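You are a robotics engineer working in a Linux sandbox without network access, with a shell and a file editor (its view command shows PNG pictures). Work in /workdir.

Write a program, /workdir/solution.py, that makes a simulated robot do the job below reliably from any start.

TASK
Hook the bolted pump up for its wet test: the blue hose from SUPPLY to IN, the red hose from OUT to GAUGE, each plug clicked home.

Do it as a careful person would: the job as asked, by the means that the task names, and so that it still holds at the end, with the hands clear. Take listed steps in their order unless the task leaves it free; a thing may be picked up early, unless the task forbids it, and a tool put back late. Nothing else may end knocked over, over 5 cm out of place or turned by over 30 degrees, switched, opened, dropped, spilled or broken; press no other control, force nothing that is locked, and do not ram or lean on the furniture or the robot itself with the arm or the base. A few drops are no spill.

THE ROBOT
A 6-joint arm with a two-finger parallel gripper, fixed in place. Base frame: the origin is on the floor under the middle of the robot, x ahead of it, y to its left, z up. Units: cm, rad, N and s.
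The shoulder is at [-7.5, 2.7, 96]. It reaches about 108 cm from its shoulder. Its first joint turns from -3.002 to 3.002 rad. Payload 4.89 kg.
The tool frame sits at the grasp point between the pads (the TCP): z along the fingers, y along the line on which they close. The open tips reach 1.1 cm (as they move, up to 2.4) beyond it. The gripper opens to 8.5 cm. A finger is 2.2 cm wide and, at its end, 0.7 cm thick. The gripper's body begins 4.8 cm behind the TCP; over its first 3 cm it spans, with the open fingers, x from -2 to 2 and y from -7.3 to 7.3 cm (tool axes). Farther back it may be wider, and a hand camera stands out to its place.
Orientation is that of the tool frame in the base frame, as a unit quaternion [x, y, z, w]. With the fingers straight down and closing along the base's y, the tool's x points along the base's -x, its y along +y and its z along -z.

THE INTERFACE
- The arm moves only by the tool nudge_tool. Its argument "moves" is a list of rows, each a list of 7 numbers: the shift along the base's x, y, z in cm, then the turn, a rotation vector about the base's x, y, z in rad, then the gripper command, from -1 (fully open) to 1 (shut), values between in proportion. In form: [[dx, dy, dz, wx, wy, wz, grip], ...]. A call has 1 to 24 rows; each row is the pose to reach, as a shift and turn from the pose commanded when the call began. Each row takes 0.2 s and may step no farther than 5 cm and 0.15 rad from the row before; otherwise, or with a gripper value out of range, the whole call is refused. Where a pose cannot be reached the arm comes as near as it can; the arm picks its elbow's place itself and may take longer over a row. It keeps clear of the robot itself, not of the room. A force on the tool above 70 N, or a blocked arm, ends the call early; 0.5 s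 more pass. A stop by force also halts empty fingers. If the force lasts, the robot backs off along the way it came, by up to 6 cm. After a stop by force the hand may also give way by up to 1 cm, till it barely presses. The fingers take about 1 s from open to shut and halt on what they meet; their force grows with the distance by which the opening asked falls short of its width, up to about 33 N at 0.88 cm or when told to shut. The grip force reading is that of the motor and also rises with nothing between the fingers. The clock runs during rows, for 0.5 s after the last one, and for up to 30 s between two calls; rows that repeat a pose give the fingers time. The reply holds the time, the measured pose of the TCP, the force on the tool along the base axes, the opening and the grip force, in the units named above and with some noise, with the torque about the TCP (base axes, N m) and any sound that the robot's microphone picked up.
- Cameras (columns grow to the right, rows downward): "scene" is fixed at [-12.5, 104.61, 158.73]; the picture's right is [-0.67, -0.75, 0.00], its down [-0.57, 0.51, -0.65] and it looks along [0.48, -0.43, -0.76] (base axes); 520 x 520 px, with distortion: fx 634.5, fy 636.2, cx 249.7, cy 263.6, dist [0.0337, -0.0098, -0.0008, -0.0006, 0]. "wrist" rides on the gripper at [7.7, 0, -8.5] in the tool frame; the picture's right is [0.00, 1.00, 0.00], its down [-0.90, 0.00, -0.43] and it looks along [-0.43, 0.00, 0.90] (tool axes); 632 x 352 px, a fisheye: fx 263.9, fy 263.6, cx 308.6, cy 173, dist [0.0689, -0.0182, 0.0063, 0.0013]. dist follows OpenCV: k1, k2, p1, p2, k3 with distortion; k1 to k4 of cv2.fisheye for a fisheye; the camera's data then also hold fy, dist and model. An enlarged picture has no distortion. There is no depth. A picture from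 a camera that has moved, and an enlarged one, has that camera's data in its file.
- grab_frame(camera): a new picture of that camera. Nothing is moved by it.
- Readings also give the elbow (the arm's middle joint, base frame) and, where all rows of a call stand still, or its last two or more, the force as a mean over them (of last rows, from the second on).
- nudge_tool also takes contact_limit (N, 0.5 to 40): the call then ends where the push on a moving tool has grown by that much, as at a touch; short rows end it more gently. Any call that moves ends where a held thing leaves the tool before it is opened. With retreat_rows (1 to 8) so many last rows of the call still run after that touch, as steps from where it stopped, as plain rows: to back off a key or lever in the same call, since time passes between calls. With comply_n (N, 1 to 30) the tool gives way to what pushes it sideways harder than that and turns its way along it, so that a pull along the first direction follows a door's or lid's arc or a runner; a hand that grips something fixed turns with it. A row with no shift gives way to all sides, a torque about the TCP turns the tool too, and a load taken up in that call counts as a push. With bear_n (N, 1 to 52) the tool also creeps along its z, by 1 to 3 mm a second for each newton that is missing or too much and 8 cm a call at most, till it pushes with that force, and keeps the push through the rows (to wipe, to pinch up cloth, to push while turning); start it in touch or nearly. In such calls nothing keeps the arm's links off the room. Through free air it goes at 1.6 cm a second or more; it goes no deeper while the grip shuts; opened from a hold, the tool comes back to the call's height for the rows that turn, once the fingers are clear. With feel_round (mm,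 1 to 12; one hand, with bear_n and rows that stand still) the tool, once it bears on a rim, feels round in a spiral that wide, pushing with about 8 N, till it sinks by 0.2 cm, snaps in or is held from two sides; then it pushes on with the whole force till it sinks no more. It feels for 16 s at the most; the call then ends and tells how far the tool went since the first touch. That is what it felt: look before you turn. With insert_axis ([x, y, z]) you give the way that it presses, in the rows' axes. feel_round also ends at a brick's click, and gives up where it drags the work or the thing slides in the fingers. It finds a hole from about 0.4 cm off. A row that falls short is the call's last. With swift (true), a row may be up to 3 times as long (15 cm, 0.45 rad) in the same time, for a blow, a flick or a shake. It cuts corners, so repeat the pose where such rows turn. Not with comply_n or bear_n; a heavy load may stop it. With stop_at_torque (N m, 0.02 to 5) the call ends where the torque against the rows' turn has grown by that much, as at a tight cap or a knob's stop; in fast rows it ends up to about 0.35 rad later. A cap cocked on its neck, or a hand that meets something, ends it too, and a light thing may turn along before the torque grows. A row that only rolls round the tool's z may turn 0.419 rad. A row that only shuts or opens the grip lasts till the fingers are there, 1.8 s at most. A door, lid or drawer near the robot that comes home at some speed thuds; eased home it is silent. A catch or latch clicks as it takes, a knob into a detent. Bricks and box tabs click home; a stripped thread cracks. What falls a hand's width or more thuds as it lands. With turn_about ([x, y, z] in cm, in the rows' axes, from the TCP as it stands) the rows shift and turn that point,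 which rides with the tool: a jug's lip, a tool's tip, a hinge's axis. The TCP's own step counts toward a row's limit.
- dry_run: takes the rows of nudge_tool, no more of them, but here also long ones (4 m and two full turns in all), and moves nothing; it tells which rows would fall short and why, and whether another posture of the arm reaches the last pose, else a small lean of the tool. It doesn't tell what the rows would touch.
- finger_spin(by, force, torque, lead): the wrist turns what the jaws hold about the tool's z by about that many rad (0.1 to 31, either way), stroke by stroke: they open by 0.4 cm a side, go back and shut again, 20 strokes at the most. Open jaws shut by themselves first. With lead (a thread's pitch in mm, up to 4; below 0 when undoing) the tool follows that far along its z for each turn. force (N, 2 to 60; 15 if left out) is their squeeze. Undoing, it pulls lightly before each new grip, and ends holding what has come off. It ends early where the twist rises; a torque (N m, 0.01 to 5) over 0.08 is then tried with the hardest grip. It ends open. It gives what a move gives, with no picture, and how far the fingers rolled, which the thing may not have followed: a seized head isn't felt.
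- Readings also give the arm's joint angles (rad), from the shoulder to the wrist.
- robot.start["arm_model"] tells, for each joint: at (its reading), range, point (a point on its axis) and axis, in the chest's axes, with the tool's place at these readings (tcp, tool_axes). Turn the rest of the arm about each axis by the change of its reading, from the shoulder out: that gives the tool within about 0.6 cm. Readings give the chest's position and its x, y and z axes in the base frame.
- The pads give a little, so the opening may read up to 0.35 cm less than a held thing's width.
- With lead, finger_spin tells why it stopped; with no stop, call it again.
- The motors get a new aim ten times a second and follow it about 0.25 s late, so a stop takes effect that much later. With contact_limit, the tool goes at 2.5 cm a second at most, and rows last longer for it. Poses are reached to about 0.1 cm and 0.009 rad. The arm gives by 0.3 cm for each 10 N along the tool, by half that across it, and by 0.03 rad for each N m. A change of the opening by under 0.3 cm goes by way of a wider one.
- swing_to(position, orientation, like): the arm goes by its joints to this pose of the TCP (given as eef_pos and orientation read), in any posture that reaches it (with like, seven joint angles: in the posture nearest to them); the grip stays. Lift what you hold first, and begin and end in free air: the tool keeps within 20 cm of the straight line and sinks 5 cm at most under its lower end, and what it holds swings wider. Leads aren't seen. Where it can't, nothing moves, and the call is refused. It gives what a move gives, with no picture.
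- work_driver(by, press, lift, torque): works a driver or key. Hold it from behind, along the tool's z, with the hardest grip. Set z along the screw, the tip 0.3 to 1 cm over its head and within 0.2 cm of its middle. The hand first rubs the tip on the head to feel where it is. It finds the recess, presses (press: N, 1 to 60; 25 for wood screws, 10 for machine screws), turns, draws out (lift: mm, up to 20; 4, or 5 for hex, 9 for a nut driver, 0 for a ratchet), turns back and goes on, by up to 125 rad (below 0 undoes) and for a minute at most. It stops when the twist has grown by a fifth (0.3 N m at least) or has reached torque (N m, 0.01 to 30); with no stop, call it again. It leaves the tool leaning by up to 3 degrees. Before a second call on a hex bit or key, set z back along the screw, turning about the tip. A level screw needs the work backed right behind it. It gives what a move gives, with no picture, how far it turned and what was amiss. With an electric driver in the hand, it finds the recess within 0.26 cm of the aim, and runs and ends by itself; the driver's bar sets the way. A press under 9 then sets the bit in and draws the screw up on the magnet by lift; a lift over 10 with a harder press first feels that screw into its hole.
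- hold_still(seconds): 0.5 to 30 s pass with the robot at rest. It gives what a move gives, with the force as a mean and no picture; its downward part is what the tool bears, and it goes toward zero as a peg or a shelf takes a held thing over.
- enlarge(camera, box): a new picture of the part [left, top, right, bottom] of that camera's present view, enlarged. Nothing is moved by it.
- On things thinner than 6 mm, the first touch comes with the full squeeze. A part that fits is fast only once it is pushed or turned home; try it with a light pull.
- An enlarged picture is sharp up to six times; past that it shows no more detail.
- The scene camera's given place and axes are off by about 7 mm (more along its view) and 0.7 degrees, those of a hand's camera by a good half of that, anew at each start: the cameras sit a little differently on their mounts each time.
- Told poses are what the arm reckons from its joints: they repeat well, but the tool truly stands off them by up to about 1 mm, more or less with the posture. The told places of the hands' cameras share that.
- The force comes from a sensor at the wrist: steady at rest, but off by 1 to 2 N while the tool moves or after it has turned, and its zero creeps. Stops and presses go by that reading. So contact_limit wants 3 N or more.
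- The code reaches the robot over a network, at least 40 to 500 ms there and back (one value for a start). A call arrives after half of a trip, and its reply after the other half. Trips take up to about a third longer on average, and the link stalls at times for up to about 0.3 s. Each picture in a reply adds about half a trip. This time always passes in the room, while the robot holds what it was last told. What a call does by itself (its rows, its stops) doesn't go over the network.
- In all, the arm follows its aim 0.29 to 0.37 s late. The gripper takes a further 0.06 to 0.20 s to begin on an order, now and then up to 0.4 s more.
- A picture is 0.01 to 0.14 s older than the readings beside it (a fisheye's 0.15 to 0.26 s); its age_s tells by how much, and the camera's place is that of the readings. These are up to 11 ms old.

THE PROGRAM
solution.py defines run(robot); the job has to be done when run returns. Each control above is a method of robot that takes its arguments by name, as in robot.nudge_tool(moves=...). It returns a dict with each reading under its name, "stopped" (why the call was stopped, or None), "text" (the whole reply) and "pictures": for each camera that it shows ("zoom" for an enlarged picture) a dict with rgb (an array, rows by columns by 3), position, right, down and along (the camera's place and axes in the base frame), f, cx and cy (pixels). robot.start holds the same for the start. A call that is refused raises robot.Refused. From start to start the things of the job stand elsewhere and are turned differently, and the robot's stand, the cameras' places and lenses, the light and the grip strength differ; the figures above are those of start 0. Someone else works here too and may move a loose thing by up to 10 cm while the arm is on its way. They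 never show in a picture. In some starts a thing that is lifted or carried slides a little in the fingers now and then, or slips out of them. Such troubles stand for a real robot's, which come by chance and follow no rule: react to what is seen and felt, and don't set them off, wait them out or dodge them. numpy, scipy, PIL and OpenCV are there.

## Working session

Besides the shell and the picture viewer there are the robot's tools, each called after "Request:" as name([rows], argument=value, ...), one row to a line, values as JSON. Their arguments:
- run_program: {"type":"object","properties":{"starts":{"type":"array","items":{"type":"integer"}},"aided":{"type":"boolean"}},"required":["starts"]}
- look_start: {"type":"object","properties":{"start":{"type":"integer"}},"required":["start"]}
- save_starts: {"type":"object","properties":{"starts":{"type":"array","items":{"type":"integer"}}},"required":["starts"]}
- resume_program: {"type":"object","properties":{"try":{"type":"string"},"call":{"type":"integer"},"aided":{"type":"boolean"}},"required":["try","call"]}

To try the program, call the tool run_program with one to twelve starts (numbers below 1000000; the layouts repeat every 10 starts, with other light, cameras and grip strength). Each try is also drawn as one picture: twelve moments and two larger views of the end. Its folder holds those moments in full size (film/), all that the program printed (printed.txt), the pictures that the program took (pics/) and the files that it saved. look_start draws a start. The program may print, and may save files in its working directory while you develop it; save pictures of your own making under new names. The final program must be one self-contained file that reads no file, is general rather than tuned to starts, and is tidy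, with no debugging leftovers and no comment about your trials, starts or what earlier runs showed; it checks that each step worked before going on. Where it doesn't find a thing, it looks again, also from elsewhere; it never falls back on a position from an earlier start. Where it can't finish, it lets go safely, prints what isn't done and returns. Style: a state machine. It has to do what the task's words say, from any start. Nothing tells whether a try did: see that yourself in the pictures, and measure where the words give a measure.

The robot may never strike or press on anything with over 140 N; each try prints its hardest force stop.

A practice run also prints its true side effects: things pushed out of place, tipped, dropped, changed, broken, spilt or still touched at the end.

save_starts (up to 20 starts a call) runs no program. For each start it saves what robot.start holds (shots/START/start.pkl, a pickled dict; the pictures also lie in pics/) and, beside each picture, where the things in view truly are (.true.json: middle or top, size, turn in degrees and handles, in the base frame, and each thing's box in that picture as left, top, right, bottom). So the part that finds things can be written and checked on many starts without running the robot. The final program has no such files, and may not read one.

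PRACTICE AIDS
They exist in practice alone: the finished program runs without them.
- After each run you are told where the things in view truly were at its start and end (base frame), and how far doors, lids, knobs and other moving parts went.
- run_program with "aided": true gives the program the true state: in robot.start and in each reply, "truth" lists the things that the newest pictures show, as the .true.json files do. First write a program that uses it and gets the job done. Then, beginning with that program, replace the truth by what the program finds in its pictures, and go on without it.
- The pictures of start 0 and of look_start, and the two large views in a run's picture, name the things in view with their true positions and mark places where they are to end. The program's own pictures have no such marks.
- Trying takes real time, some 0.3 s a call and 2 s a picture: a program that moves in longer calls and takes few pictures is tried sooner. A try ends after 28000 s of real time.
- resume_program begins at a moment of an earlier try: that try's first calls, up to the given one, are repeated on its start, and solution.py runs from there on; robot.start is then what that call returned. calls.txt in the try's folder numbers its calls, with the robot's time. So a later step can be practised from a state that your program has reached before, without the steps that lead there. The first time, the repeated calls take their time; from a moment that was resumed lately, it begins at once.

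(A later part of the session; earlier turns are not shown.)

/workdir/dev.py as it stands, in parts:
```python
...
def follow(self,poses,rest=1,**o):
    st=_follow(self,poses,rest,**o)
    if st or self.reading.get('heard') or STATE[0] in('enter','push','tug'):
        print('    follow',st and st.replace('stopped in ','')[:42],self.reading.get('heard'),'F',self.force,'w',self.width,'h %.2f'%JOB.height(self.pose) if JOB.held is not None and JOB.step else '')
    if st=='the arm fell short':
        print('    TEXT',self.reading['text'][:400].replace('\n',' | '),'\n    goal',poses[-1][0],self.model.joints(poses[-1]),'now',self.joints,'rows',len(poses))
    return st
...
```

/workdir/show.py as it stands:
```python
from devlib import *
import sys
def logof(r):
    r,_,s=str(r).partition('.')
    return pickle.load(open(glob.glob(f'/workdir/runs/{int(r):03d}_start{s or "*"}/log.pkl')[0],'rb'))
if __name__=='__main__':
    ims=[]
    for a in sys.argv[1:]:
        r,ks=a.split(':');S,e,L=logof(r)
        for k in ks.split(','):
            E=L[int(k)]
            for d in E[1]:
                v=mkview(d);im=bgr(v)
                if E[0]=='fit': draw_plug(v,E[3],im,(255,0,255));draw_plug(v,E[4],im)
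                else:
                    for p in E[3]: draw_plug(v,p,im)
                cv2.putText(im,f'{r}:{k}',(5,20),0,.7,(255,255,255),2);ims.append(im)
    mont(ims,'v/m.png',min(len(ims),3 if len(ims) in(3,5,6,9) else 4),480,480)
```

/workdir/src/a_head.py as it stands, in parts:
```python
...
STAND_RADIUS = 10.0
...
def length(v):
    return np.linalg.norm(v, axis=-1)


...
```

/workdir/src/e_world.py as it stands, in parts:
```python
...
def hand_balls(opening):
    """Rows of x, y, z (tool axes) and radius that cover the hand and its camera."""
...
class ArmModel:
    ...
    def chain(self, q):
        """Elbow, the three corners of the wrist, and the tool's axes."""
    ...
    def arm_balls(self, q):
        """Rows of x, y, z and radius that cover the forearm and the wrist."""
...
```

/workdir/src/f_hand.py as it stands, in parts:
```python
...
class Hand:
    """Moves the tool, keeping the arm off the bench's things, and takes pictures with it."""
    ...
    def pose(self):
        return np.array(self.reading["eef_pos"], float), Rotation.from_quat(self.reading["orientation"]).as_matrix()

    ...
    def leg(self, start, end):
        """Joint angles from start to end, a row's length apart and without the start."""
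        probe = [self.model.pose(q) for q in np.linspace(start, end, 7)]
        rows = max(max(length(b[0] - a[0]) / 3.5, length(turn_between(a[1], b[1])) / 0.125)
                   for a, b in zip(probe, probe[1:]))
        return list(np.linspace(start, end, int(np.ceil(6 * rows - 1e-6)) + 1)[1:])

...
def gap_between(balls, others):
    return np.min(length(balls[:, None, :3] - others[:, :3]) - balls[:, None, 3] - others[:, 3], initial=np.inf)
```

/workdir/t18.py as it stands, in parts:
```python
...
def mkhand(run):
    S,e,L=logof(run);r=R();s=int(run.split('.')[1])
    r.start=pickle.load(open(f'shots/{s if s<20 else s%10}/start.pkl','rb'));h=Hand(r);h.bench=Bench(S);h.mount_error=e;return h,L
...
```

```bash
cd /workdir && sed -n '/fetch/,$p' runs/034_start11/dev.txt | cut -c1-260 | head -120
```

```text
[167.9] fetch ('blue', 'IN')
    hose#9 5 686
    ends [44.22 44.13 76.48]
    fetch plan (array([43.2 , 45.23, 80.98]), array([ 0.47, -0.18, -0.87])) [[43.0, 45.0, 92.0], [33.0, 39.0, 92.0], [33.0, 39.0, 83.0], [33.0, 39.0, 81.0]] cpu 1.1
    follow row 8: the force on the tool changed by as None F [-0.1 -0.4  0.7] w 0.63 
[213.6] find ('blue', 'IN')
    find#10 2 [40.88 37.26 86.12][ 0.    0.01 -1.  ]
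    find#11 3 [40.89 37.24 86.12][ 0.  0. -1.] [41.34 42.81 77.12][ 0.09 -0.4  -0.91]
[225.1] inspect ('blue', 'IN')
[225.1] fetch ('blue', 'IN')
    hose#12 5 708
    ends None
    fetch plan (array([39.47, 44.74, 81.53]), array([ 0.66, -0.35, -0.67])) [[39.0, 45.0, 92.0], [33.0, 40.0, 92.0], [33.0, 40.0, 83.0], [33.0, 40.0, 81.0]] cpu 0.7
[276.3] find ('blue', 'IN')
    find#13 2 [40.85 37.19 86.09][-0.01 -0.02 -1.  ]
    find#14 3 [40.86 37.21 86.09][-0.01 -0.02 -1.  ] [42.16 43.13 77.26][ 0.14 -0.39 -0.91]
[291.1] inspect ('blue', 'IN')
[291.1] fetch ('blue', 'IN')
    hose#15 5 595
    ends None
    fetch plan (array([40.22, 45.33, 82.92]), array([ 0.86, -0.27, -0.43])) [[40.0, 45.0, 93.0], [33.0, 39.0, 93.0], [33.0, 39.0, 84.0], [33.0, 39.0, 82.0]] cpu 0.6
FETCH: no clear way leads there
[310.7] recover ('blue', 'IN')
[322.4] find ('blue', 'IN')
    follow the arm fell short None F [ 5.1 -7.8 -4. ] w 4.24 
    TEXT time_s: 327.0 | eef_pos: [30.11, 36.62, 102.9] | orientation: [-0.159, 0.946, 0.095, 0.267] | force: [5.1, -7.8, -4.0] | ft_torque: [1.16, 0.4, 0.7] | gripper_width: 4.24 | gripper_force: 0.1 | joint angles: [0.754, -0.314, 0.0, 2.377, 2.623, 1.703, 0
    goal [29.6  35.49 97.36] [ 0.73 -0.23  2.57  3.    1.68  0.14] now [ 0.75 -0.31  2.38  2.62  1.7   0.38] rows 20
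FIND: a move was stopped: the arm fell short
[327.0] recover ('blue', 'IN')
[328.4] find ('blue', 'IN')
    find#16 2 [40.92 37.23 86.09][ 0.01 -0.02 -1.  ]
    find#17 3 [40.91 37.23 86.09][ 0.   -0.01 -1.  ] [42.23 43.16 77.21][ 0.16 -0.37 -0.91]
[336.3] fetch ('blue', 'IN')
    hose#18 5 703
    ends None
    fetch plan (array([40.22, 45.23, 83.48]), array([ 0.86, -0.19, -0.47])) [[40.0, 45.0, 94.0], [33.0, 39.0, 94.0], [33.0, 39.0, 85.0], [33.0, 39.0, 83.0]] cpu 0.6
[384.5] find ('blue', 'IN')
    find#19 2 [40.82 37.16 86.11][-0.02 -0.03 -1.  ]
    find#20 3 [40.86 37.21 86.1 ][-0.02 -0.01 -1.  ] [41.17 42.79 77.29][ 0.09 -0.41 -0.91]
[399.1] inspect ('blue', 'IN')
[399.1] fetch ('blue', 'IN')
    hose#21 5 578
    ends None
    fetch plan (array([39.75, 44.65, 85.41]), array([ 0.84,  0.12, -0.53])) [[40.0, 45.0, 96.0], [34.0, 38.0, 96.0], [34.0, 38.0, 87.0], [34.0, 38.0, 85.0]] cpu 0.5
[442.8] find ('blue', 'IN')
    find#22 2 [40.85 37.23 86.13][-0.03 -0.02 -1.  ]
    find#23 3 [40.86 37.22 86.12][-0.04 -0.02 -1.  ] [41.28 42.76 77.16][ 0.09 -0.4  -0.91]
[452.9] inspect ('blue', 'IN')
[452.9] fetch ('blue', 'IN')
    hose#24 5 565
    ends None
    fetch plan (array([40.09, 44.81, 87.93]), array([ 0.83,  0.17, -0.53])) [[40.0, 45.0, 98.0], [34.0, 38.0, 98.0], [34.0, 38.0, 89.0], [34.0, 38.0, 87.0]] cpu 0.5
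[497.5] find ('blue', 'IN')
    find#25 2 [40.89 37.24 86.1 ][ 0.   -0.01 -1.  ]
    find#26 3 [40.9  37.23 86.09][ 0.   -0.01 -1.  ] [41.05 42.78 77.21][ 0.11 -0.38 -0.92]
[507.3] inspect ('blue', 'IN')
[507.3] fetch ('blue', 'IN')
    hose#27 5 689
    ends None
    fetch plan (array([40.75, 46.95, 88.59]), array([ 0.44, -0.84, -0.31])) [[41.0, 47.0, 99.0], [33.0, 40.0, 99.0], [33.0, 40.0, 90.0], [33.0, 40.0, 88.0]] cpu 0.7
    follow row 1: the force on the tool passed its li None F [  8.55   0.06 -12.3 ] w 3.36 
[548.3] find ('blue', 'IN')
blue plug in SUPPLY: clicked home
blue plug in IN: NOT DONE
red plug in OUT: NOT DONE
red plug in GAUGE: NOT DONE
```

View /workdir/runs/034_start11/film.png

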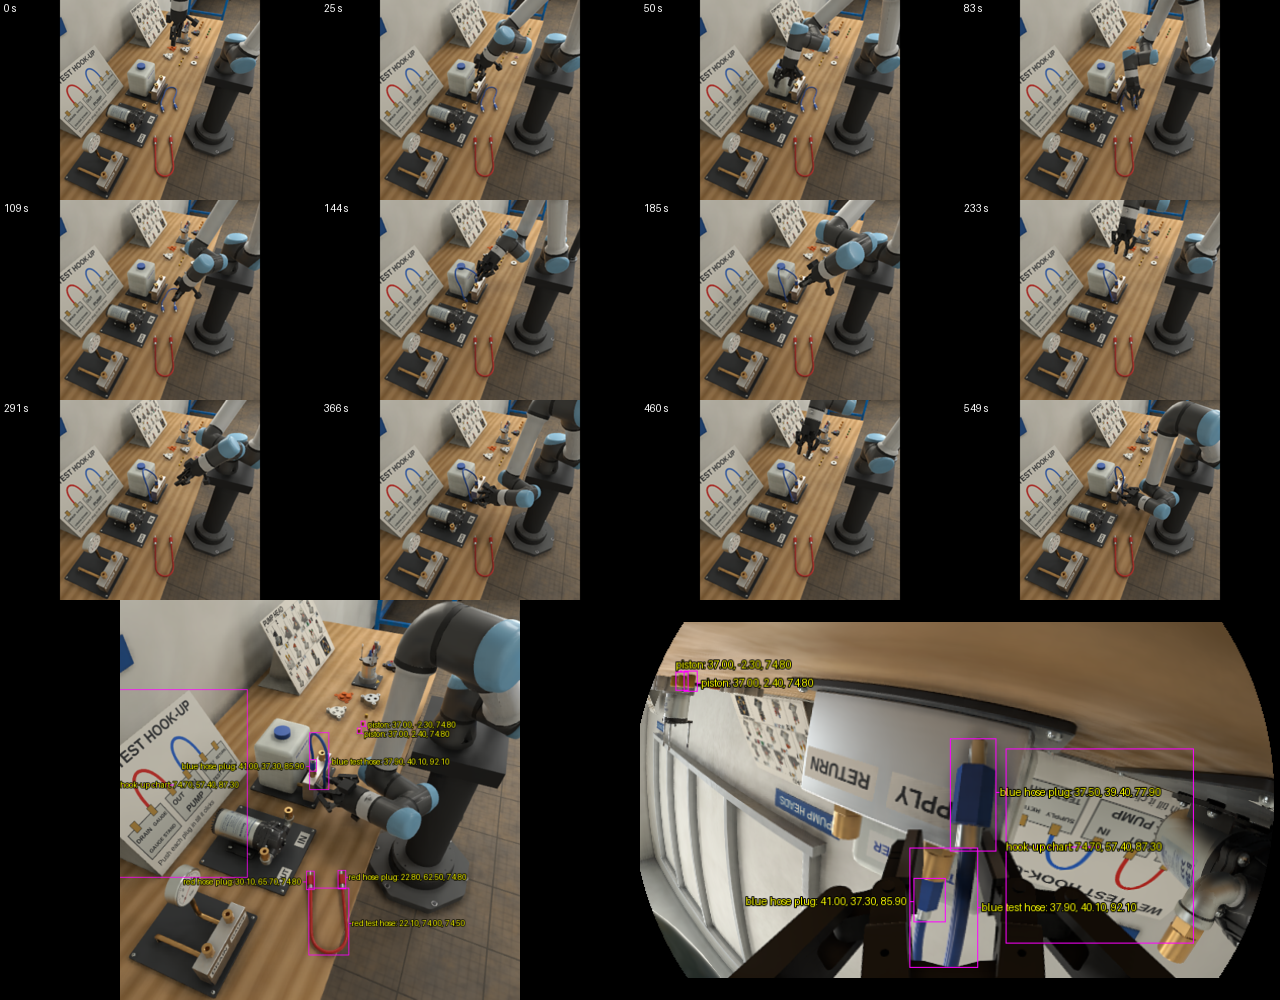

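```bash
cd /workdir && grep -v "follow None\|held#" runs/034_start10/dev.txt | cut -c1-220 | tail -75
```

```text
    find#11 2 [41.07 47.23 86.11][-0.01  0.04 -1.  ] [38.05 35.95 76.69][-0.31  0.11 -0.94]
[191.7] inspect ('blue', 'IN')
    fit#12 [38.07 35.96 76.64] [-0.3   0.1  -0.95] d [ 0.02  0.01 -0.05] shares [0.93 0.98]
    plan cost 0.78 lean 55 tool [ 0.56  0.37 -0.74] az -40 1.0 None cpu 4.1
[202.7] grip ('blue', 'IN')
    fit#13 [38.07 35.96 76.64] [-0.3   0.1  -0.95] d [-0.    0.01 -0.  ] shares [0.93 0.98 1.  ]
    held [0.23 0.   1.96] [ 0.82 -0.    0.57] w 1.79
[213.8] carry ('blue', 'IN')
    follow row 7: the held thing left the tool; the c None F [-0.4 -1.3 -0.4] w 0.0 h 3.27
CARRY: a move was stopped: stopped in row 7: the held thing left the tool; the commanded pose is now the measured one
[217.4] recover ('blue', 'IN')
[221.2] find ('blue', 'IN')
    find#14 2 [37.32 38.65 76.74][-0.26  0.22 -0.94]
[231.8] inspect ('blue', 'IN')
    fit#15 [37.34 38.69 76.64] [-0.28  0.21 -0.94] d [ 0.02  0.04 -0.11] shares [0.95 0.98]
    plan cost 0.70 lean 55 tool [ 0.57  0.47 -0.68] az -40 1.0 None cpu 4.0
[243.8] grip ('blue', 'IN')
GRIP: no clear way leads there
[243.8] recover ('blue', 'IN')
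[249.5] find ('blue', 'IN')
    find#16 2 [37.33 38.52 76.68][-0.28  0.19 -0.94] [41.11 47.2  86.03][-0.09  0.04 -0.99]
[256.9] inspect ('blue', 'IN')
    fit#17 [37.33 38.67 76.6 ] [-0.28  0.21 -0.94] d [-0.    0.15 -0.08] shares [0.95 0.98]
    plan cost 0.71 lean 55 tool [ 0.57  0.47 -0.68] az -40 1.0 None cpu 4.0
[268.1] grip ('blue', 'IN')
GRIP: no clear way leads there
[268.1] recover ('blue', 'IN')
[273.8] find ('blue', 'IN')
    find#18 2 [41.   47.2  86.16][-0.02  0.02 -1.  ] [37.36 38.56 76.7 ][-0.26  0.2  -0.95]
[281.2] inspect ('blue', 'IN')
    fit#19 [37.35 38.68 76.61] [-0.28  0.21 -0.94] d [-0.01  0.13 -0.09] shares [0.98 0.98]
    plan cost 0.70 lean 55 tool [ 0.56  0.47 -0.68] az -40 1.0 None cpu 3.8
[292.2] grip ('blue', 'IN')
GRIP: no clear way leads there
[292.2] recover ('blue', 'IN')
[297.9] find ('blue', 'IN')
    find#20 2 [41.02 47.2  86.14][-0.01  0.02 -1.  ] [37.44 38.61 76.6 ][-0.26  0.2  -0.94]
[305.1] fetch ('blue', 'IN')
    hose#21 5 578
    ends [37.27 38.81 75.93]
    fetch plan (array([36.24, 38.58, 79.69]), array([ 0.84, -0.18, -0.51])) [[36.0, 39.0, 91.0], [34.0, 50.0, 91.0], [34.0, 50.0, 82.0], [34.0, 50.0, 80.0]] cpu 0.8
FETCH: the fingers hold no hose: they are 1.57 cm apart
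[341.7] recover ('blue', 'IN')
[346.8] find ('blue', 'IN')
    find#22 2 [37.27 38.62 76.7 ][-0.28  0.17 -0.94] [40.98 47.22 86.12][ 0.04  0.02 -1.  ]
[355.8] inspect ('blue', 'IN')
    fit#23 [37.34 38.74 76.63] [-0.28  0.19 -0.94] d [ 0.07  0.13 -0.08] shares [0.95 0.98]
    plan cost 0.69 lean 55 tool [ 0.55  0.49 -0.67] az -40 1.0 None cpu 3.9
[367.2] grip ('blue', 'IN')
    fit#24 [37.34 38.74 76.63] [-0.28  0.19 -0.94] d [ 0. -0.  0.] shares [0.95 0.98 1.  ]
    held [ 0.09 -0.    2.14] [ 0.82 -0.    0.57] w 1.76
[380.8] carry ('blue', 'IN')
DROP IN carry [ -4. -25.  -2.] -1.0
CARRY: a move was stopped: injected drop
[387.1] recover ('blue', 'IN')
[391.1] find ('blue', 'IN')
    find#25 2 [41.01 47.21 86.11][-0.02  0.02 -1.  ] [37.4  40.03 76.58][-0.26  0.28 -0.92]
[398.4] inspect ('blue', 'IN')
    fit#26 [37.37 40.14 76.58] [-0.27  0.28 -0.92] d [-0.03  0.1  -0.  ] shares [0.98 0.98]
    plan cost 0.67 lean 55 tool [ 0.57  0.53 -0.63] az -40 1.0 None cpu 3.9
[410.6] grip ('blue', 'IN')
GRIP: no clear way leads there
[410.6] recover ('blue', 'IN')
[415.8] find ('blue', 'IN')
    find#27 2 [41.02 47.18 86.15][-0.01  0.02 -1.  ] [37.42 40.05 76.58][-0.25  0.28 -0.93]
[423.3] inspect ('blue', 'IN')
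    fit#28 [37.38 40.13 76.59] [-0.27  0.29 -0.92] d [-0.03  0.08  0.01] shares [0.98 0.98]
    plan cost 0.67 lean 55 tool [ 0.57  0.52 -0.63] az -40 1.0 None cpu 3.9
[435.6] grip ('blue', 'IN')
GRIP: no clear way leads there
[435.6] recover ('blue', 'IN')
blue plug in SUPPLY: clicked home
blue plug in IN: NOT DONE
red plug in OUT: NOT DONE
red plug in GAUGE: NOT DONE
```

```bash
cd /workdir && tail -14 runs/034_start11/calls.txt | cut -c1-400; ls runs/034_start11/ runs/034_start11/film; cat runs/034_start11/printed.txt | tail -5
```

```text
237 521.1 s nudge_tool
238 521.2 s enlarge
239 524.6 s nudge_tool
240 524.8 s enlarge
241 527.7 s nudge_tool
242 527.9 s enlarge
243 531.9 s nudge_tool
244 535.1 s nudge_tool
245 537.3 s nudge_tool
246 539.6 s nudge_tool
247 541.8 s nudge_tool
248 543.9 s nudge_tool
249 546.3 s nudge_tool
250 548.3 s nudge_tool
runs/034_start11/:
calls.txt
dev.txt
film
film.png
log.pkl
pics
printed.txt
solution.py

runs/034_start11/film:
00_0s.png
01_25s.png
02_50s.png
03_83s.png
04_109s.png
05_144s.png
06_185s.png
07_233s.png
08_291s.png
09_366s.png
10_460s.png
11_549s.png
[452.9] fetch ('blue', 'IN')
[507.3] fetch ('blue', 'IN')
blue plug in IN: NOT DONE
red plug in OUT: NOT DONE
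red plug in GAUGE: NOT DONE
```

```bash
cd /workdir && cat > solution.py <<'E'
import numpy as np
def run(robot):
    print(robot.start['text'])
    robot.grab_frame(camera='wrist')
    robot.enlarge(camera='scene',box=[170,120,430,380])
    for w in (1.5,2.2,2.8,3.3,3.7,4.2):
        r=robot.nudge_tool(moves=[[0,0,0,0,0,0,1-2*w/8.5]]*3)
        print(w,r['force'],r['gripper_width'],r['stopped'],r['ft_torque'])
    robot.enlarge(camera='scene',box=[210,160,340,290])
E
```

```text
(no output)
```

Request:
resume_program(try="034_start11", call=249, aided=true)

```text
start 11: the program ran to its end; ended at 560 s after 9 calls; force stops 1, the hardest at 192 N; side effects: wt blue hose is still touched; wt blue b does not stay where it was left; pressed on beech bench with the arm or base; pressed on wt pump with the arm or base; picture: runs/035_start11/film.png
truly, at the start (base frame, cm): blue test hose middle [34.0, 33.1, 74.5]; blue hose plug middle [27.3, 40.8, 74.8], turned 48.0 degrees; blue hose plug middle [33.8, 45.5, 74.8], turned 50.0 degrees; red test hose middle [22.1, 74.0, 74.5]; red hose plug middle [22.8, 62.5, 74.8], turned 34.0 degrees; red hose plug middle [30.1, 65.7, 74.8], turned 34.0 degrees; piston middle [37.0, 2.4, 74.8], turned -90.0 degrees; piston middle [37.0, -2.3, 74.8], turned -90.0 degrees
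truly, at the end (base frame, cm): blue test hose middle [46.6, 47.6, 90.9]; blue hose plug middle [41.0, 37.3, 85.9], turned 60.0 degrees; blue hose plug middle [46.2, 55.8, 78.3], turned -7.0 degrees; red test hose middle [22.9, 74.5, 74.5]; red hose plug middle [26.9, 64.8, 74.8], turned 64.0 degrees; red hose plug middle [30.1, 65.7, 74.8], turned 45.0 degrees; hook-up chart middle [74.7, 57.4, 87.3], turned -92.0 degrees
time_s: 546.3
eef_pos: [33.28, 40.03, 88.1]
orientation: [0.119, 0.801, -0.164, 0.563]
force: [0.2, 0.0, -0.3]
ft_torque: [0.0, -0.07, 0.0]
gripper_width: 0.63
gripper_force: 39.0
joint angles: [1.173, 0.546, 0.0, 2.169, 2.616, 2.824, 1.538]
elbow: [13.9, 20.62, 132.31]
joints allow a turn about the tool's z of: [1.396, -4.538]
chest position: [-0.02, 0.0, 96.0]
chest axes: [[1.0, 0.0, 0.0], [0.0, 1.0, 0.0], [0.0, 0.0, 1.0]]
1.5 [0.3, 0.0, -0.2] 1.45 None [0.0, -0.02, -0.03]
2.2 [0.1, -0.1, -0.5] 2.25 None [-0.01, -0.07, -0.01]
2.8 [5.6, 3.4, -1.2] 2.73 None [-0.16, 0.12, -0.15]
3.3 [13.2, 7.0, -2.8] 3.19 None [-0.29, 0.34, -0.25]
3.7 [18.7, -6.1, -19.6] 3.53 None [0.89, -0.82, 0.96]
4.2 [58.6, 15.2, 22.8] 2.96 stopped in row 1: the force on the tool passed its limit at 192 N (the readings are from after the stop); the commanded pose is now the measured one [-0.94, 3.23, 0.33]
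```

View /workdir/runs/035_start11/film.png

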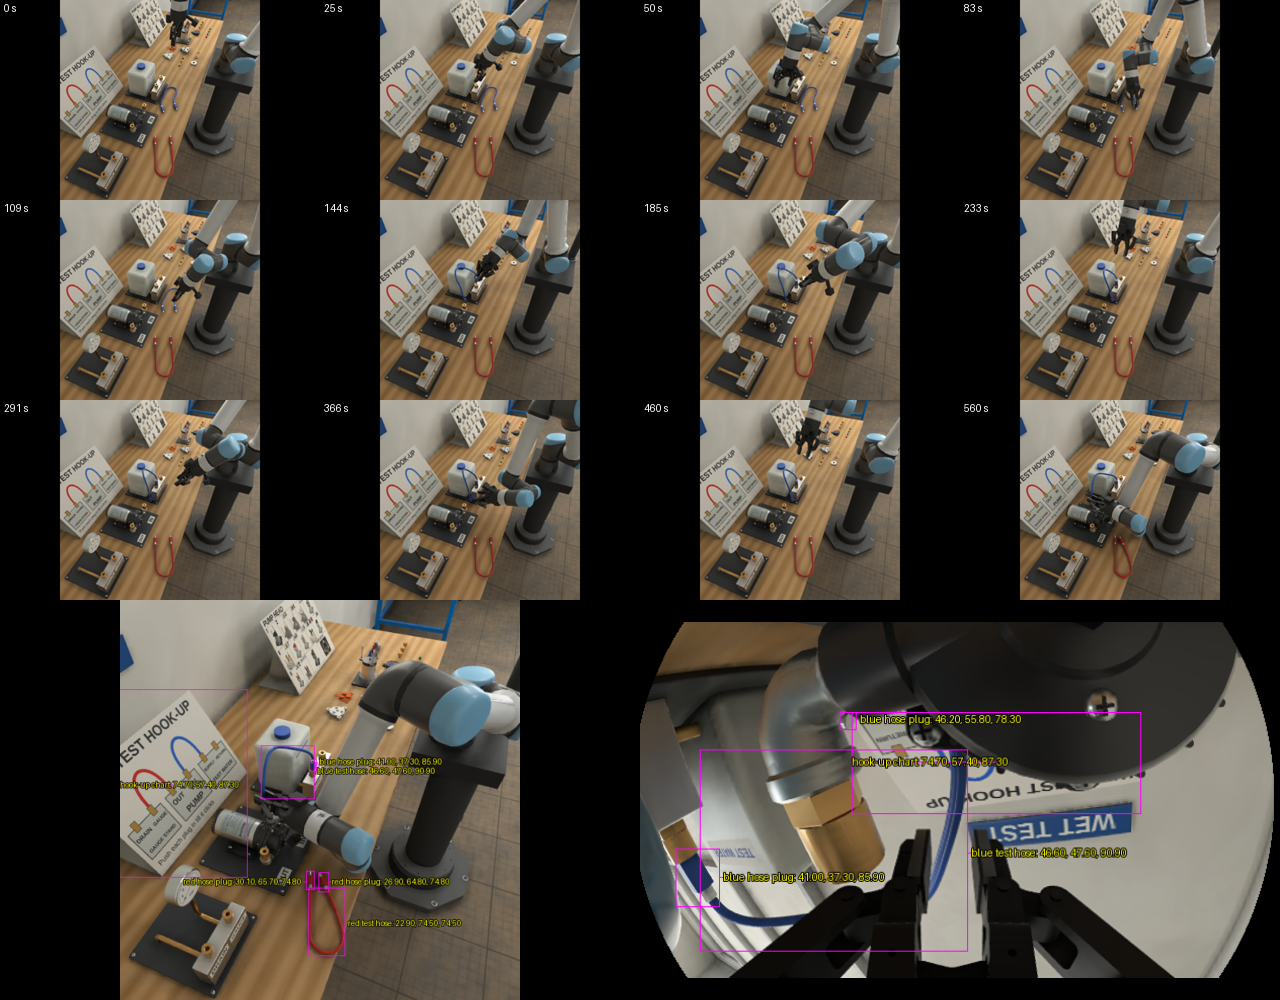

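```bash
cd /workdir && ls runs/035_start11/pics | tail; tail -9 runs/035_start11/calls.txt; cat mont.py
```

```text
294_wrist.json
294_wrist.png
295_zoom.json
295_zoom.png
302_zoom.json
302_zoom.png
250 546.4 s grab_frame
251 546.6 s enlarge
252 548.4 s nudge_tool
253 550.0 s nudge_tool
254 551.6 s nudge_tool
255 553.9 s nudge_tool
256 556.3 s nudge_tool
257 558.1 s nudge_tool
258 558.3 s enlarge
import sys,cv2,numpy as np
def mont(files,out,cols=3,h=480,w=None,label=True):
    ims=[]
    for f in files:
        im=cv2.imread(f) if isinstance(f,str) else f
        ww=w or h
        s=min(h/im.shape[0],ww/im.shape[1])
        im=cv2.resize(im,None,fx=s,fy=s,interpolation=cv2.INTER_AREA if s<1 else cv2.INTER_CUBIC)[:h,:ww]
        c=np.zeros((h,ww,3),np.uint8); c[:im.shape[0],:im.shape[1]]=im
        if label and isinstance(f,str): cv2.putText(c,f.replace('runs/','').replace('/pics','').replace('.png',''),(3,14),0,0.45,(0,255,255),1)
        ims.append(c)
    while len(ims)%cols: ims.append(np.zeros_like(ims[0]))
    cv2.imwrite(out,np.vstack([np.hstack(ims[i:i+cols]) for i in range(0,len(ims),cols)]))
if __name__=='__main__':
    mont(sys.argv[5:],sys.argv[1],int(sys.argv[2]),int(sys.argv[3]),int(sys.argv[4]))
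```

```bash
cd /workdir && python mont.py v/m.png 2 520 640 runs/035_start11/pics/294_wrist.png runs/035_start11/pics/295_zoom.png; cat > solution.py <<'E'
import numpy as np
def run(robot):
    for w in (0,1.5,2.2,2.8,3.3,3.7):
        r=robot.nudge_tool(moves=[[0,0,0,0,0,0,1-2*w/8.5]]*3)
        print(w,r['force'],r['gripper_width'],r['stopped'],r['eef_pos'],r['joint angles'])
    print(r['text'])
    robot.enlarge(camera='scene',box=[240,190,400,350])
    robot.grab_frame(camera='wrist')
E
```

```text
(no output)
```

Request:
resume_program(try="034_start11", call=249, aided=true)

```text
start 11: the program ran to its end; ended at 558 s after 8 calls; force stops 0; side effects: wt blue hose is still touched; wt blue b does not stay where it was left; picture: runs/036_start11/film.png
truly, at the start (base frame, cm): blue test hose middle [34.0, 33.1, 74.5]; blue hose plug middle [27.3, 40.8, 74.8], turned 48.0 degrees; blue hose plug middle [33.8, 45.5, 74.8], turned 50.0 degrees; red test hose middle [22.1, 74.0, 74.5]; red hose plug middle [22.8, 62.5, 74.8], turned 34.0 degrees; red hose plug middle [30.1, 65.7, 74.8], turned 34.0 degrees; piston middle [37.0, 2.4, 74.8], turned -90.0 degrees; piston middle [37.0, -2.3, 74.8], turned -90.0 degrees
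truly, at the end (base frame, cm): blue test hose middle [37.5, 39.8, 92.0]; blue hose plug middle [41.0, 37.3, 85.9], turned 60.0 degrees; blue hose plug middle [37.2, 39.4, 77.7], turned 63.0 degrees; red test hose middle [22.1, 74.0, 74.5]; red hose plug middle [22.8, 62.5, 74.8], turned 34.0 degrees; red hose plug middle [30.1, 65.7, 74.8], turned 34.0 degrees; piston middle [37.0, 2.4, 74.8], turned -90.0 degrees; hook-up chart middle [74.7, 57.4, 87.3], turned -92.0 degrees; piston middle [37.0, -2.3, 74.8], turned -90.0 degrees
0 [0.1, 0.0, 0.1] 0.63 None [33.28, 40.03, 88.1] [1.173, 0.546, 0.0, 2.169, 2.616, 2.824, 1.538]
1.5 [0.3, 0.1, -0.1] 1.45 None [33.27, 40.03, 88.1] [1.173, 0.546, 0.0, 2.169, 2.616, 2.824, 1.538]
2.2 [0.1, -0.2, 0.1] 2.25 None [33.28, 40.03, 88.1] [1.173, 0.546, 0.0, 2.169, 2.616, 2.824, 1.538]
2.8 [5.7, 3.1, -1.1] 2.73 None [33.41, 40.06, 88.07] [1.169, 0.546, 0.0, 2.166, 2.613, 2.819, 1.532]
3.3 [12.7, 7.2, -2.9] 3.19 None [33.74, 40.06, 87.99] [1.162, 0.545, 0.0, 2.157, 2.595, 2.813, 1.527]
3.7 [17.7, 0.5, -31.7] 3.49 None [34.2, 39.91, 87.54] [1.152, 0.572, 0.0, 2.168, 2.691, 2.82, 1.485]
time_s: 557.5
eef_pos: [34.2, 39.91, 87.54]
orientation: [0.121, 0.802, -0.165, 0.562]
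force: [17.7, 0.5, -31.7]
mean force: [23.57, 5.4, -18.55]
ft_torque: [0.94, -1.95, 0.57]
gripper_width: 3.49
gripper_force: 0.0
joint angles: [1.152, 0.572, 0.0, 2.168, 2.691, 2.82, 1.485]
elbow: [14.71, 21.31, 131.7]
joints allow a turn about the tool's z of: [1.571, 0.0]
chest position: [-0.03, -0.04, 96.0]
chest axes: [[1.0, 0.0, 0.0002], [0.0, 1.0, 0.0004], [-0.0002, -0.0004, 1.0]]
```

View /workdir/v/m.png

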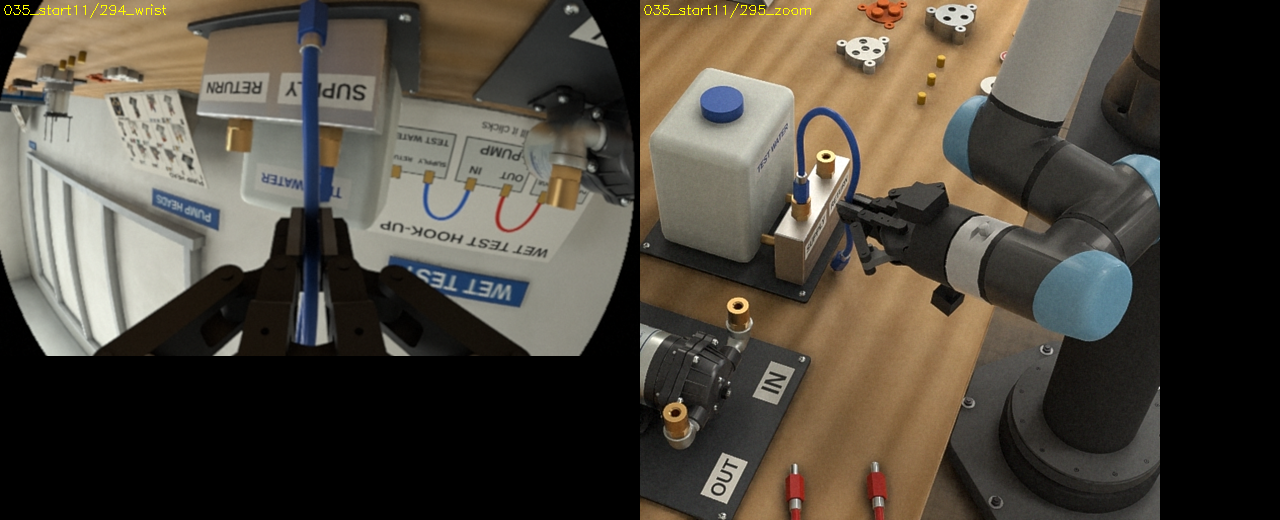

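```bash
cd /workdir && cat t18.py; cat t20.py; cat > t21.py <<'E'
exec(open('t18.py').read().split('if __name__')[0])
E
cat devlib.py | head -40; grep -h "TEXT" -A1 runs/*/dev.txt | cut -c1-330 | head
```

```text
from show import *
class R: pass
def mkhand(run):
    S,e,L=logof(run);r=R();s=int(run.split('.')[1])
    r.start=pickle.load(open(f'shots/{s if s<20 else s%10}/start.pkl','rb'));h=Hand(r);h.bench=Bench(S);h.mount_error=e;return h,L
if __name__=='__main__':
  for run,k in(('25.11',9),('25.16',11)):
    h,L=mkhand(run);b=h.bench;plug=L[k][3][1];anchor=seat_of(b.sockets['SUPPLY'])
    hb=hose_balls(anchor,plug)[:-2];print(plug[0]-anchor[0],plug[1][:,2])
    far={'x':np.array([[0,0,0,.1]])}
    for lean in (15,20,25,30,40,50,60,70,80,-40,-50,-60,-70,-80):
      out=[]
      for inward in circle(36) @ frame(plug[1][:, 2], heading(0.0, 1.56)).T:
        pose=grip_pose(plug,np.radians(lean),inward,.85);q=h.model.joints(pose)
        if q is None or pose[1][2,2]>-.15: continue
        c=min(h.clearance(q,o,0,far) for o in(4.2,1.8));c2=min(h.clearance(q,o,0,far) for o in(3,1.8))
        room=min(h.clearance(h.model.joints(p),4.2,3,far) for p in(pose,backed_off(pose,5)))
        ch=h.clearance(q,4.2,3,{'b':hb})
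        if c2>0: out.append('az%.0f p%.0f c%.1f/%.1f r%.1f h%.1f'%(np.degrees(azimuth_of(pose[1][:,2])),np.degrees(angle(pose[1][:,2],-UP)),c,c2,room,ch))
      print(lean,' | '.join(out[::max(1,len(out)//5)]))
from t9 import *
import time
for s in range(10):
  for col,so in (('blue','SUPPLY'),('red','OUT')):
    h,B,P=setup(s,col);t=time.time();pl=plan_first_plug(h,col,P,B.sockets[so])
    print(s,col,round(pl.cost,2),pl.plug[0],'front' if pl.plug[0][0]<np.mean([p[0][0] for p in P]) else 'back',pl.azimuth and round(np.degrees(pl.azimuth)),pl.lay_at and pl.lay_at[0],'%.1fs'%(time.time()-t))
import json,cv2,numpy as np,glob,pickle
exec(''.join(open(f).read() for f in sorted(glob.glob('/workdir/src/*.py'))))
np.set_printoptions(precision=2,suppress=True,linewidth=160)
def load(f,err=np.zeros(6)):
    c=json.load(open(f[:-4]+'.json'));c['rgb']=cv2.imread(f)[:,:,::-1].copy()
    return View(c,err)
def bgr(v): return np.ascontiguousarray(v.rgb[:,:,::-1]).astype(np.uint8)
from mont import mont
def mkview(d):
    v=View.__new__(View);v.__dict__.update(d);v.rgb=v.rgb.astype(np.float32);return v
def draw_plug(v,plug,im=None,col=(0,255,0)):
    im=bgr(v) if im is None else im
    P,W,O=plug_edges((v.position-plug[0])@plug[1])
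    for u,o in zip(v.project(plug[0]+P@plug[1].T),O): cv2.circle(im,tuple(np.round(np.clip(u,-3000,3000)*16).astype(int)),24,col if o else (0,255,255),-1,cv2.LINE_AA,4)
    return im
    TEXT time_s: 327.0 | eef_pos: [30.11, 36.62, 102.9] | orientation: [-0.159, 0.946, 0.095, 0.267] | force: [5.1, -7.8, -4.0] | ft_torque: [1.16, 0.4, 0.7] | gripper_width: 4.24 | gripper_force: 0.1 | joint angles: [0.754, -0.314, 0.0, 2.377, 2.623, 1.703, 0.382] | elbow: [-4.1, -8.51, 136.38] | out of reach, approached as far
    goal [29.6  35.49 97.36] [ 0.73 -0.23  2.57  3.    1.68  0.14] now [ 0.75 -0.31  2.38  2.62  1.7   0.38] rows 20
```

```bash
cd /workdir && cat > t21.py <<'E'
from t18 import *
h,L=mkhand('34.11')
def selfgap(q,o):
    p,a=h.model.pose(q);hb=hand_balls(o);H=hb.copy();H[:,:3]=p+H[:,:3]@a.T;A=h.model.arm_balls(q)
    d=length(H[:,None,:3]-A[:,:3])-H[:,None,3]-A[:,3]
    for nm,sl in(('fore',slice(0,10)),('w1',slice(10,13))):
        i,j=np.unravel_index(d[:,sl].argmin(),d[:,sl].shape);print('  ',nm,d[:,sl].min().round(2),hb[i],j)
    print('   stand',np.min(length(H[:, :2] - h.model.base[:2]) - H[:, 3]) - STAND_RADIUS, 'arm-stand',np.min(length(A[10:, :2] - h.model.base[:2]) - A[10:, 3]), h.model.chain(q)[:4], h.model.base)
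if __name__=='__main__':
  m=h.model;print(m.upper,m.fore,m.fore_offset,m.offset,m.link,m.hand,m.range)
  for q,o in(([1.173,0.546,2.169,2.616,2.824,1.538],2.5),([0.754,-0.314,2.377,2.623,1.703,0.382],4.2),([0.73,-0.23,2.57,3.,1.68,0.14],4.2)):
    print(q);selfgap(np.array(q),o)
E
python t21.py; grep -l "fell short" runs/*/printed.txt | wc -l; grep -c "fell short" runs/*/printed.txt | grep -v ":0"
```

```text
42.50163108320795 39.19795124833456 0.6979869999999997 13.396681 10.007581 24.208022 [[-2.89  2.89]
 [-1.58  1.87]
 [ 0.3   2.74]
 [-1.07  4.68]
 [ 0.3   2.84]
 [-2.97  2.97]]
[1.173, 0.546, 2.169, 2.616, 2.824, 1.538]
   fore 1.68 [ 0.  -4.5 -8.   1.7] 9
   w1 1.29 [ 0.  -4.5 -8.   1.7] 0
   stand 31.633910945456982 arm-stand 33.72558142589664 (array([ 13.89,  20.62, 132.32]), array([20.17, 35.57, 96.64]), array([ 8.46, 40.49, 96.64]), array([12.32, 49.67, 95.65])) [ 5.98  0.   96.  ]
[0.754, -0.314, 2.377, 2.623, 1.703, 0.382]
   fore 7.59 [  0.   0. -22.   4.] 9
   w1 3.8 [  0.   0. -22.   4.] 2
   stand 18.002084005759997 arm-stand 16.932626622791787 (array([ -4.07,  -8.48, 136.42]), array([ 21.11,  15.17, 117.9 ]), array([ 12.42,  24.43, 117.9 ]), array([ 18.6 ,  30.23, 123.22])) [ 5.98  0.   96.  ]
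[0.73, -0.23, 2.57, 3.0, 1.68, 0.14]
   fore 7.63 [  0.   0. -22.   4.] 9
   w1 3.83 [  0.   0. -22.   4.] 2
   stand 14.708168872621265 arm-stand 13.990333064659147 (array([ -1.71,  -5.94, 137.38]), array([ 19.28,  12.84, 110.12]), array([ 10.81,  22.3 , 110.12]), array([ 16.7 ,  27.57, 116.25])) [ 5.98  0.   96.  ]
6
runs/012_start0/printed.txt:7
runs/025_start11/printed.txt:1
runs/025_start12/printed.txt:2
runs/025_start13/printed.txt:1
runs/025_start19/printed.txt:3
runs/034_start11/printed.txt:1
```

```bash
cd /workdir && grep -n " 32[0-9]\.\| 31[0-9]\." runs/034_start11/calls.txt; cat > t22.py <<'E'
from t18 import *
h,L=mkhand('34.11')
def gap(q,o=4.2):
    p,a=h.model.pose(q);H=hand_balls(o);H[:,:3]=p+H[:,:3]@a.T;return gap_between(H,h.model.arm_balls(q)[:10])
for q4 in (0.5,1.5,2.6,3.5,4.3):
  print('q4',q4)
  for q5 in (1.8,2.0,2.2,2.4,2.6,2.8):
    print(q5,np.array([gap(np.array([1.1,.5,2.1,q4,q5,r])) for r in np.arange(-3,3.1,.5)]).round(1))
E
python t22.py
```

```text
144:144 310.7 s nudge_tool
145:145 310.8 s enlarge
146:146 320.6 s nudge_tool
147:147 322.4 s nudge_tool
148:148 327.0 s nudge_tool
149:149 328.4 s nudge_tool
q4 0.5
1.8 [7.4 7.4 7.4 7.4 4.7 4.  6.1 7.4 7.4 7.4 7.4 7.4 7.4]
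2.0 [6.8 6.8 6.4 6.4 3.5 2.  4.  6.8 6.4 6.8 6.6 6.4 6.4]
2.2 [5.2 5.6 4.9 5.4 2.1 0.7 1.8 5.3 5.  5.2 5.2 5.  5. ]
2.4 [ 3.7  4.3  3.7  4.2  1.2 -0.7  0.1  3.2  3.7  4.   3.9  3.5  3.5]
2.6 [ 2.4  3.3  2.6  2.9  0.1 -1.4 -1.2  1.4  2.8  2.6  2.8  2.4  2.4]
2.8 [ 1.3  2.3  1.5  2.   0.1 -2.7 -2.4  0.2  1.5  1.8  1.7  1.1  1.1]
q4 1.5
1.8 [7.4 7.4 7.4 7.4 7.4 7.4 7.4 7.4 7.4 7.4 7.4 7.4 7.4]
2.0 [6.8 6.8 6.8 6.8 5.2 5.8 6.8 6.8 6.8 6.8 6.8 6.8 6.8]
2.2 [5.9 5.9 5.9 5.4 3.1 3.3 5.9 5.9 5.9 5.9 5.9 5.9 5.9]
2.4 [4.7 4.7 4.7 4.2 1.2 0.9 3.6 4.7 4.7 4.7 4.4 4.4 4.6]
2.6 [ 3.1  3.3  3.   3.5  0.1 -1.2  1.1  3.5  3.   3.5  2.8  2.6  2.6]
2.8 [ 1.3  2.3  1.5  2.1  0.1 -2.7 -1.3  2.4  1.5  1.8  1.7  1.1  1.1]
q4 2.6
1.8 [7.4 7.4 7.4 7.4 7.4 7.4 7.4 7.4 7.4 7.4 7.4 7.4 7.4]
2.0 [6.8 6.8 6.8 6.8 5.2 5.8 6.8 6.8 6.8 6.8 6.8 6.8 6.8]
2.2 [5.9 5.9 5.9 5.4 3.1 3.3 5.9 5.9 5.9 5.9 5.9 5.9 5.9]
2.4 [4.7 4.7 4.7 4.2 1.2 0.9 3.6 4.7 4.7 4.7 4.4 4.4 4.6]
2.6 [ 3.1  3.3  3.   3.5  0.1 -1.2  1.1  3.5  3.   3.5  2.8  2.6  2.6]
2.8 [ 1.3  2.3  1.5  2.1  0.1 -2.7 -1.3  2.4  1.5  1.8  1.7  1.1  1.1]
q4 3.5
1.8 [7.3 7.3 7.3 7.3 7.3 7.3 7.3 7.3 7.3 7.3 7.3 7.3 7.3]
2.0 [6.8 6.8 6.8 6.8 5.2 5.8 6.8 6.8 6.8 6.8 6.8 6.8 6.8]
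2.2 [5.9 5.9 5.9 5.4 3.1 3.3 5.9 5.9 5.9 5.9 5.9 5.9 5.9]
2.4 [4.7 4.7 4.7 4.2 1.2 0.9 3.6 4.7 4.7 4.7 4.4 4.4 4.6]
2.6 [ 3.1  3.3  3.   3.4  0.1 -1.2  1.1  3.5  3.   3.5  2.8  2.6  2.6]
2.8 [ 1.3  2.3  1.5  2.1 -0.8 -2.7 -1.3  2.4  1.5  1.8  1.7  1.1  1.1]
q4 4.3
1.8 [4.9 4.9 4.9 4.9 4.9 4.9 4.9 4.9 4.9 4.9 4.9 4.9 4.9]
2.0 [4.7 4.7 4.7 4.7 4.7 4.7 4.7 4.7 4.7 4.7 4.7 4.7 4.7]
2.2 [4.  4.  4.  4.  3.1 3.3 4.  4.  4.  4.  4.  4.  4. ]
2.4 [2.9 2.9 2.9 1.7 0.7 0.9 2.9 2.9 2.9 2.9 2.9 2.9 2.9]
2.6 [ 1.3  1.3  0.9 -0.7 -1.6 -1.2  1.1  1.3  1.3  1.3  1.3  1.3  1.3]
2.8 [-0.7 -0.7 -1.7 -2.6 -2.9 -2.7 -1.3 -0.7 -0.7 -0.8 -0.7 -0.7 -0.7]
```

```bash
cd /workdir && cat src/*.py > solution.py && cat >> solution.py <<'E'
def run(robot):
    print(robot.start['text'])
    robot.start['pictures']=robot.grab_frame(camera='wrist')['pictures']
    print(robot.start.keys())
    h=Hand(robot)
    g=np.array([0.73,-0.23,2.57,3.,1.68,0.14])
    way=h.leg(h.joints,g);print(len(way),np.round(way[1]-way[0],3))
    print(h.follow([h.model.pose(q) for q in way],rest=2));print(h.reading['text'])
    r=robot.nudge_tool(moves=[[0,0,0,0,0,0,0]]*5);print(r['text'])
E
cat mkres.py
```

```text
# python mkres.py RUN.START SEATED,SEATED [extra files]: solution.py that resumes at FIND
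from show import *
import os
run=sys.argv[1];S,e,L=logof(run);s=int(run.split('.')[1]);st=pickle.load(open(f'shots/{s if s<20 else s%10}/start.pkl','rb'))
seated=[x for x in sys.argv[2].split(',') if x and x!='-']
txt=''.join(open(f).read() for f in sorted(glob.glob('src/*.py'))+['dev.py']+sys.argv[3:])
txt=txt.replace('state = State.SURVEY','state = State.FIND')
txt+=f'''
_init=Job.__init__
def init(self,robot):
    st=dict(robot.hold_still(seconds=0.5));st['pictures']=robot.grab_frame(camera='wrist')['pictures'];st['pictures'].update(robot.grab_frame(camera='scene')['pictures'])
    st['arm_model']=robot.start.get('arm_model') or {json.loads(json.dumps(st['arm_model'],default=lambda a:np.asarray(a).tolist()))!r}
    robot.start=st;_init(self,robot);h=self.hand
    h.bench=Bench({{k:np.array(v) for k,v in { {k:v.tolist() for k,v in S.items()}!r}.items()}});h.mount_error=np.array({e.tolist()!r});h.opening=GRIP_OPENING
    self.calibrated=True;self.seated=set({seated!r});B=h.bench.sockets
    for c,a,b in(('blue','SUPPLY','IN'),('red','OUT','GAUGE')):
        if a in self.seated:
            self.loose_ends[c]=standing_plug(h.bench,B[a],2.2);h.hoses[c]=hose_balls(seat_of(B[a]),seat_of(B[b]) if b in self.seated else self.loose_ends[c])
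Job.__init__=init
'''
open('solution.py','w').write(txt)
```

Request:
resume_program(try="034_start11", call=147, aided=true)

```text
start 11: the program ran to its end; ended at 330 s after 3 calls; force stops 0; side effects: none; picture: runs/037_start11/film.png
truly, at the start (base frame, cm): blue test hose middle [34.0, 33.1, 74.5]; blue hose plug middle [27.3, 40.8, 74.8], turned 48.0 degrees; blue hose plug middle [33.8, 45.5, 74.8], turned 50.0 degrees; red test hose middle [22.1, 74.0, 74.5]; red hose plug middle [22.8, 62.5, 74.8], turned 34.0 degrees; red hose plug middle [30.1, 65.7, 74.8], turned 34.0 degrees; piston middle [37.0, 2.4, 74.8], turned -90.0 degrees; piston middle [37.0, -2.3, 74.8], turned -90.0 degrees
truly, at the end (base frame, cm): blue test hose middle [43.2, 43.1, 91.1]; blue hose plug middle [41.0, 37.3, 85.9], turned 60.0 degrees; blue hose plug middle [42.3, 43.1, 77.0], turned 25.0 degrees; red test hose middle [22.1, 74.0, 74.5]; red hose plug middle [22.8, 62.5, 74.8], turned 34.0 degrees; red hose plug middle [30.1, 65.7, 74.8], turned 34.0 degrees
time_s: 322.4
eef_pos: [39.66, 58.39, 110.68]
orientation: [0.645, 0.728, -0.153, 0.175]
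force: [3.0, -16.0, -3.5]
ft_torque: [1.93, 0.45, -0.07]
gripper_width: 4.24
gripper_force: 0.0
joint angles: [0.958, 0.696, 0.0, 0.689, 1.03, 1.88, 2.466]
elbow: [21.1, 22.72, 128.61]
joints allow a turn about the tool's z of: [0.524, -5.411]
chest position: [-0.02, 0.0, 96.0]
chest axes: [[1.0, 0.0, 0.0], [0.0, 1.0, 0.0], [0.0, 0.0, 1.0]]
dict_keys(['stopped', 'text', 'time_s', 'eef_pos', 'orientation', 'force', 'ft_torque', 'gripper_width', 'gripper_force', 'joint angles', 'elbow', "joints allow a turn about the tool's z of", 'chest position', 'chest axes', 'truth', 'pictures', 'arm_model'])
18 [-0.013 -0.051  0.105  0.109 -0.011 -0.129]
None
time_s: 327.5
eef_pos: [29.47, 35.49, 97.23]
orientation: [-0.255, 0.909, 0.09, 0.317]
force: [5.1, -6.5, -3.3]
mean force: [4.61, -7.13, -3.01]
ft_torque: [0.95, 0.38, 0.71]
gripper_width: 8.53
gripper_force: 0.0
joint angles: [0.735, -0.225, 0.0, 2.569, 3.005, 1.688, 0.148]
elbow: [-1.5, -5.81, 137.39]
joints allow a turn about the tool's z of: [2.793, -3.142]
chest position: [-0.02, 0.0, 96.0]
chest axes: [[1.0, 0.0, 0.0], [0.0, 1.0, 0.0], [0.0, 0.0, 1.0]]
time_s: 330.1
eef_pos: [29.48, 35.49, 97.23]
orientation: [-0.254, 0.91, 0.089, 0.316]
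force: [5.3, -6.5, -3.1]
mean force: [5.09, -6.31, -3.07]
ft_torque: [0.93, 0.41, 0.72]
gripper_width: 4.28
gripper_force: 0.0
joint angles: [0.735, -0.225, 0.0, 2.569, 3.005, 1.688, 0.15]
elbow: [-1.5, -5.91, 137.4]
joints allow a turn about the tool's z of: [2.793, -3.142]
chest position: [-0.02, 0.0, 96.0]
chest axes: [[1.0, 0.0, 0.0], [0.0, 1.0, 0.0], [0.0, 0.0, 1.0]]
```

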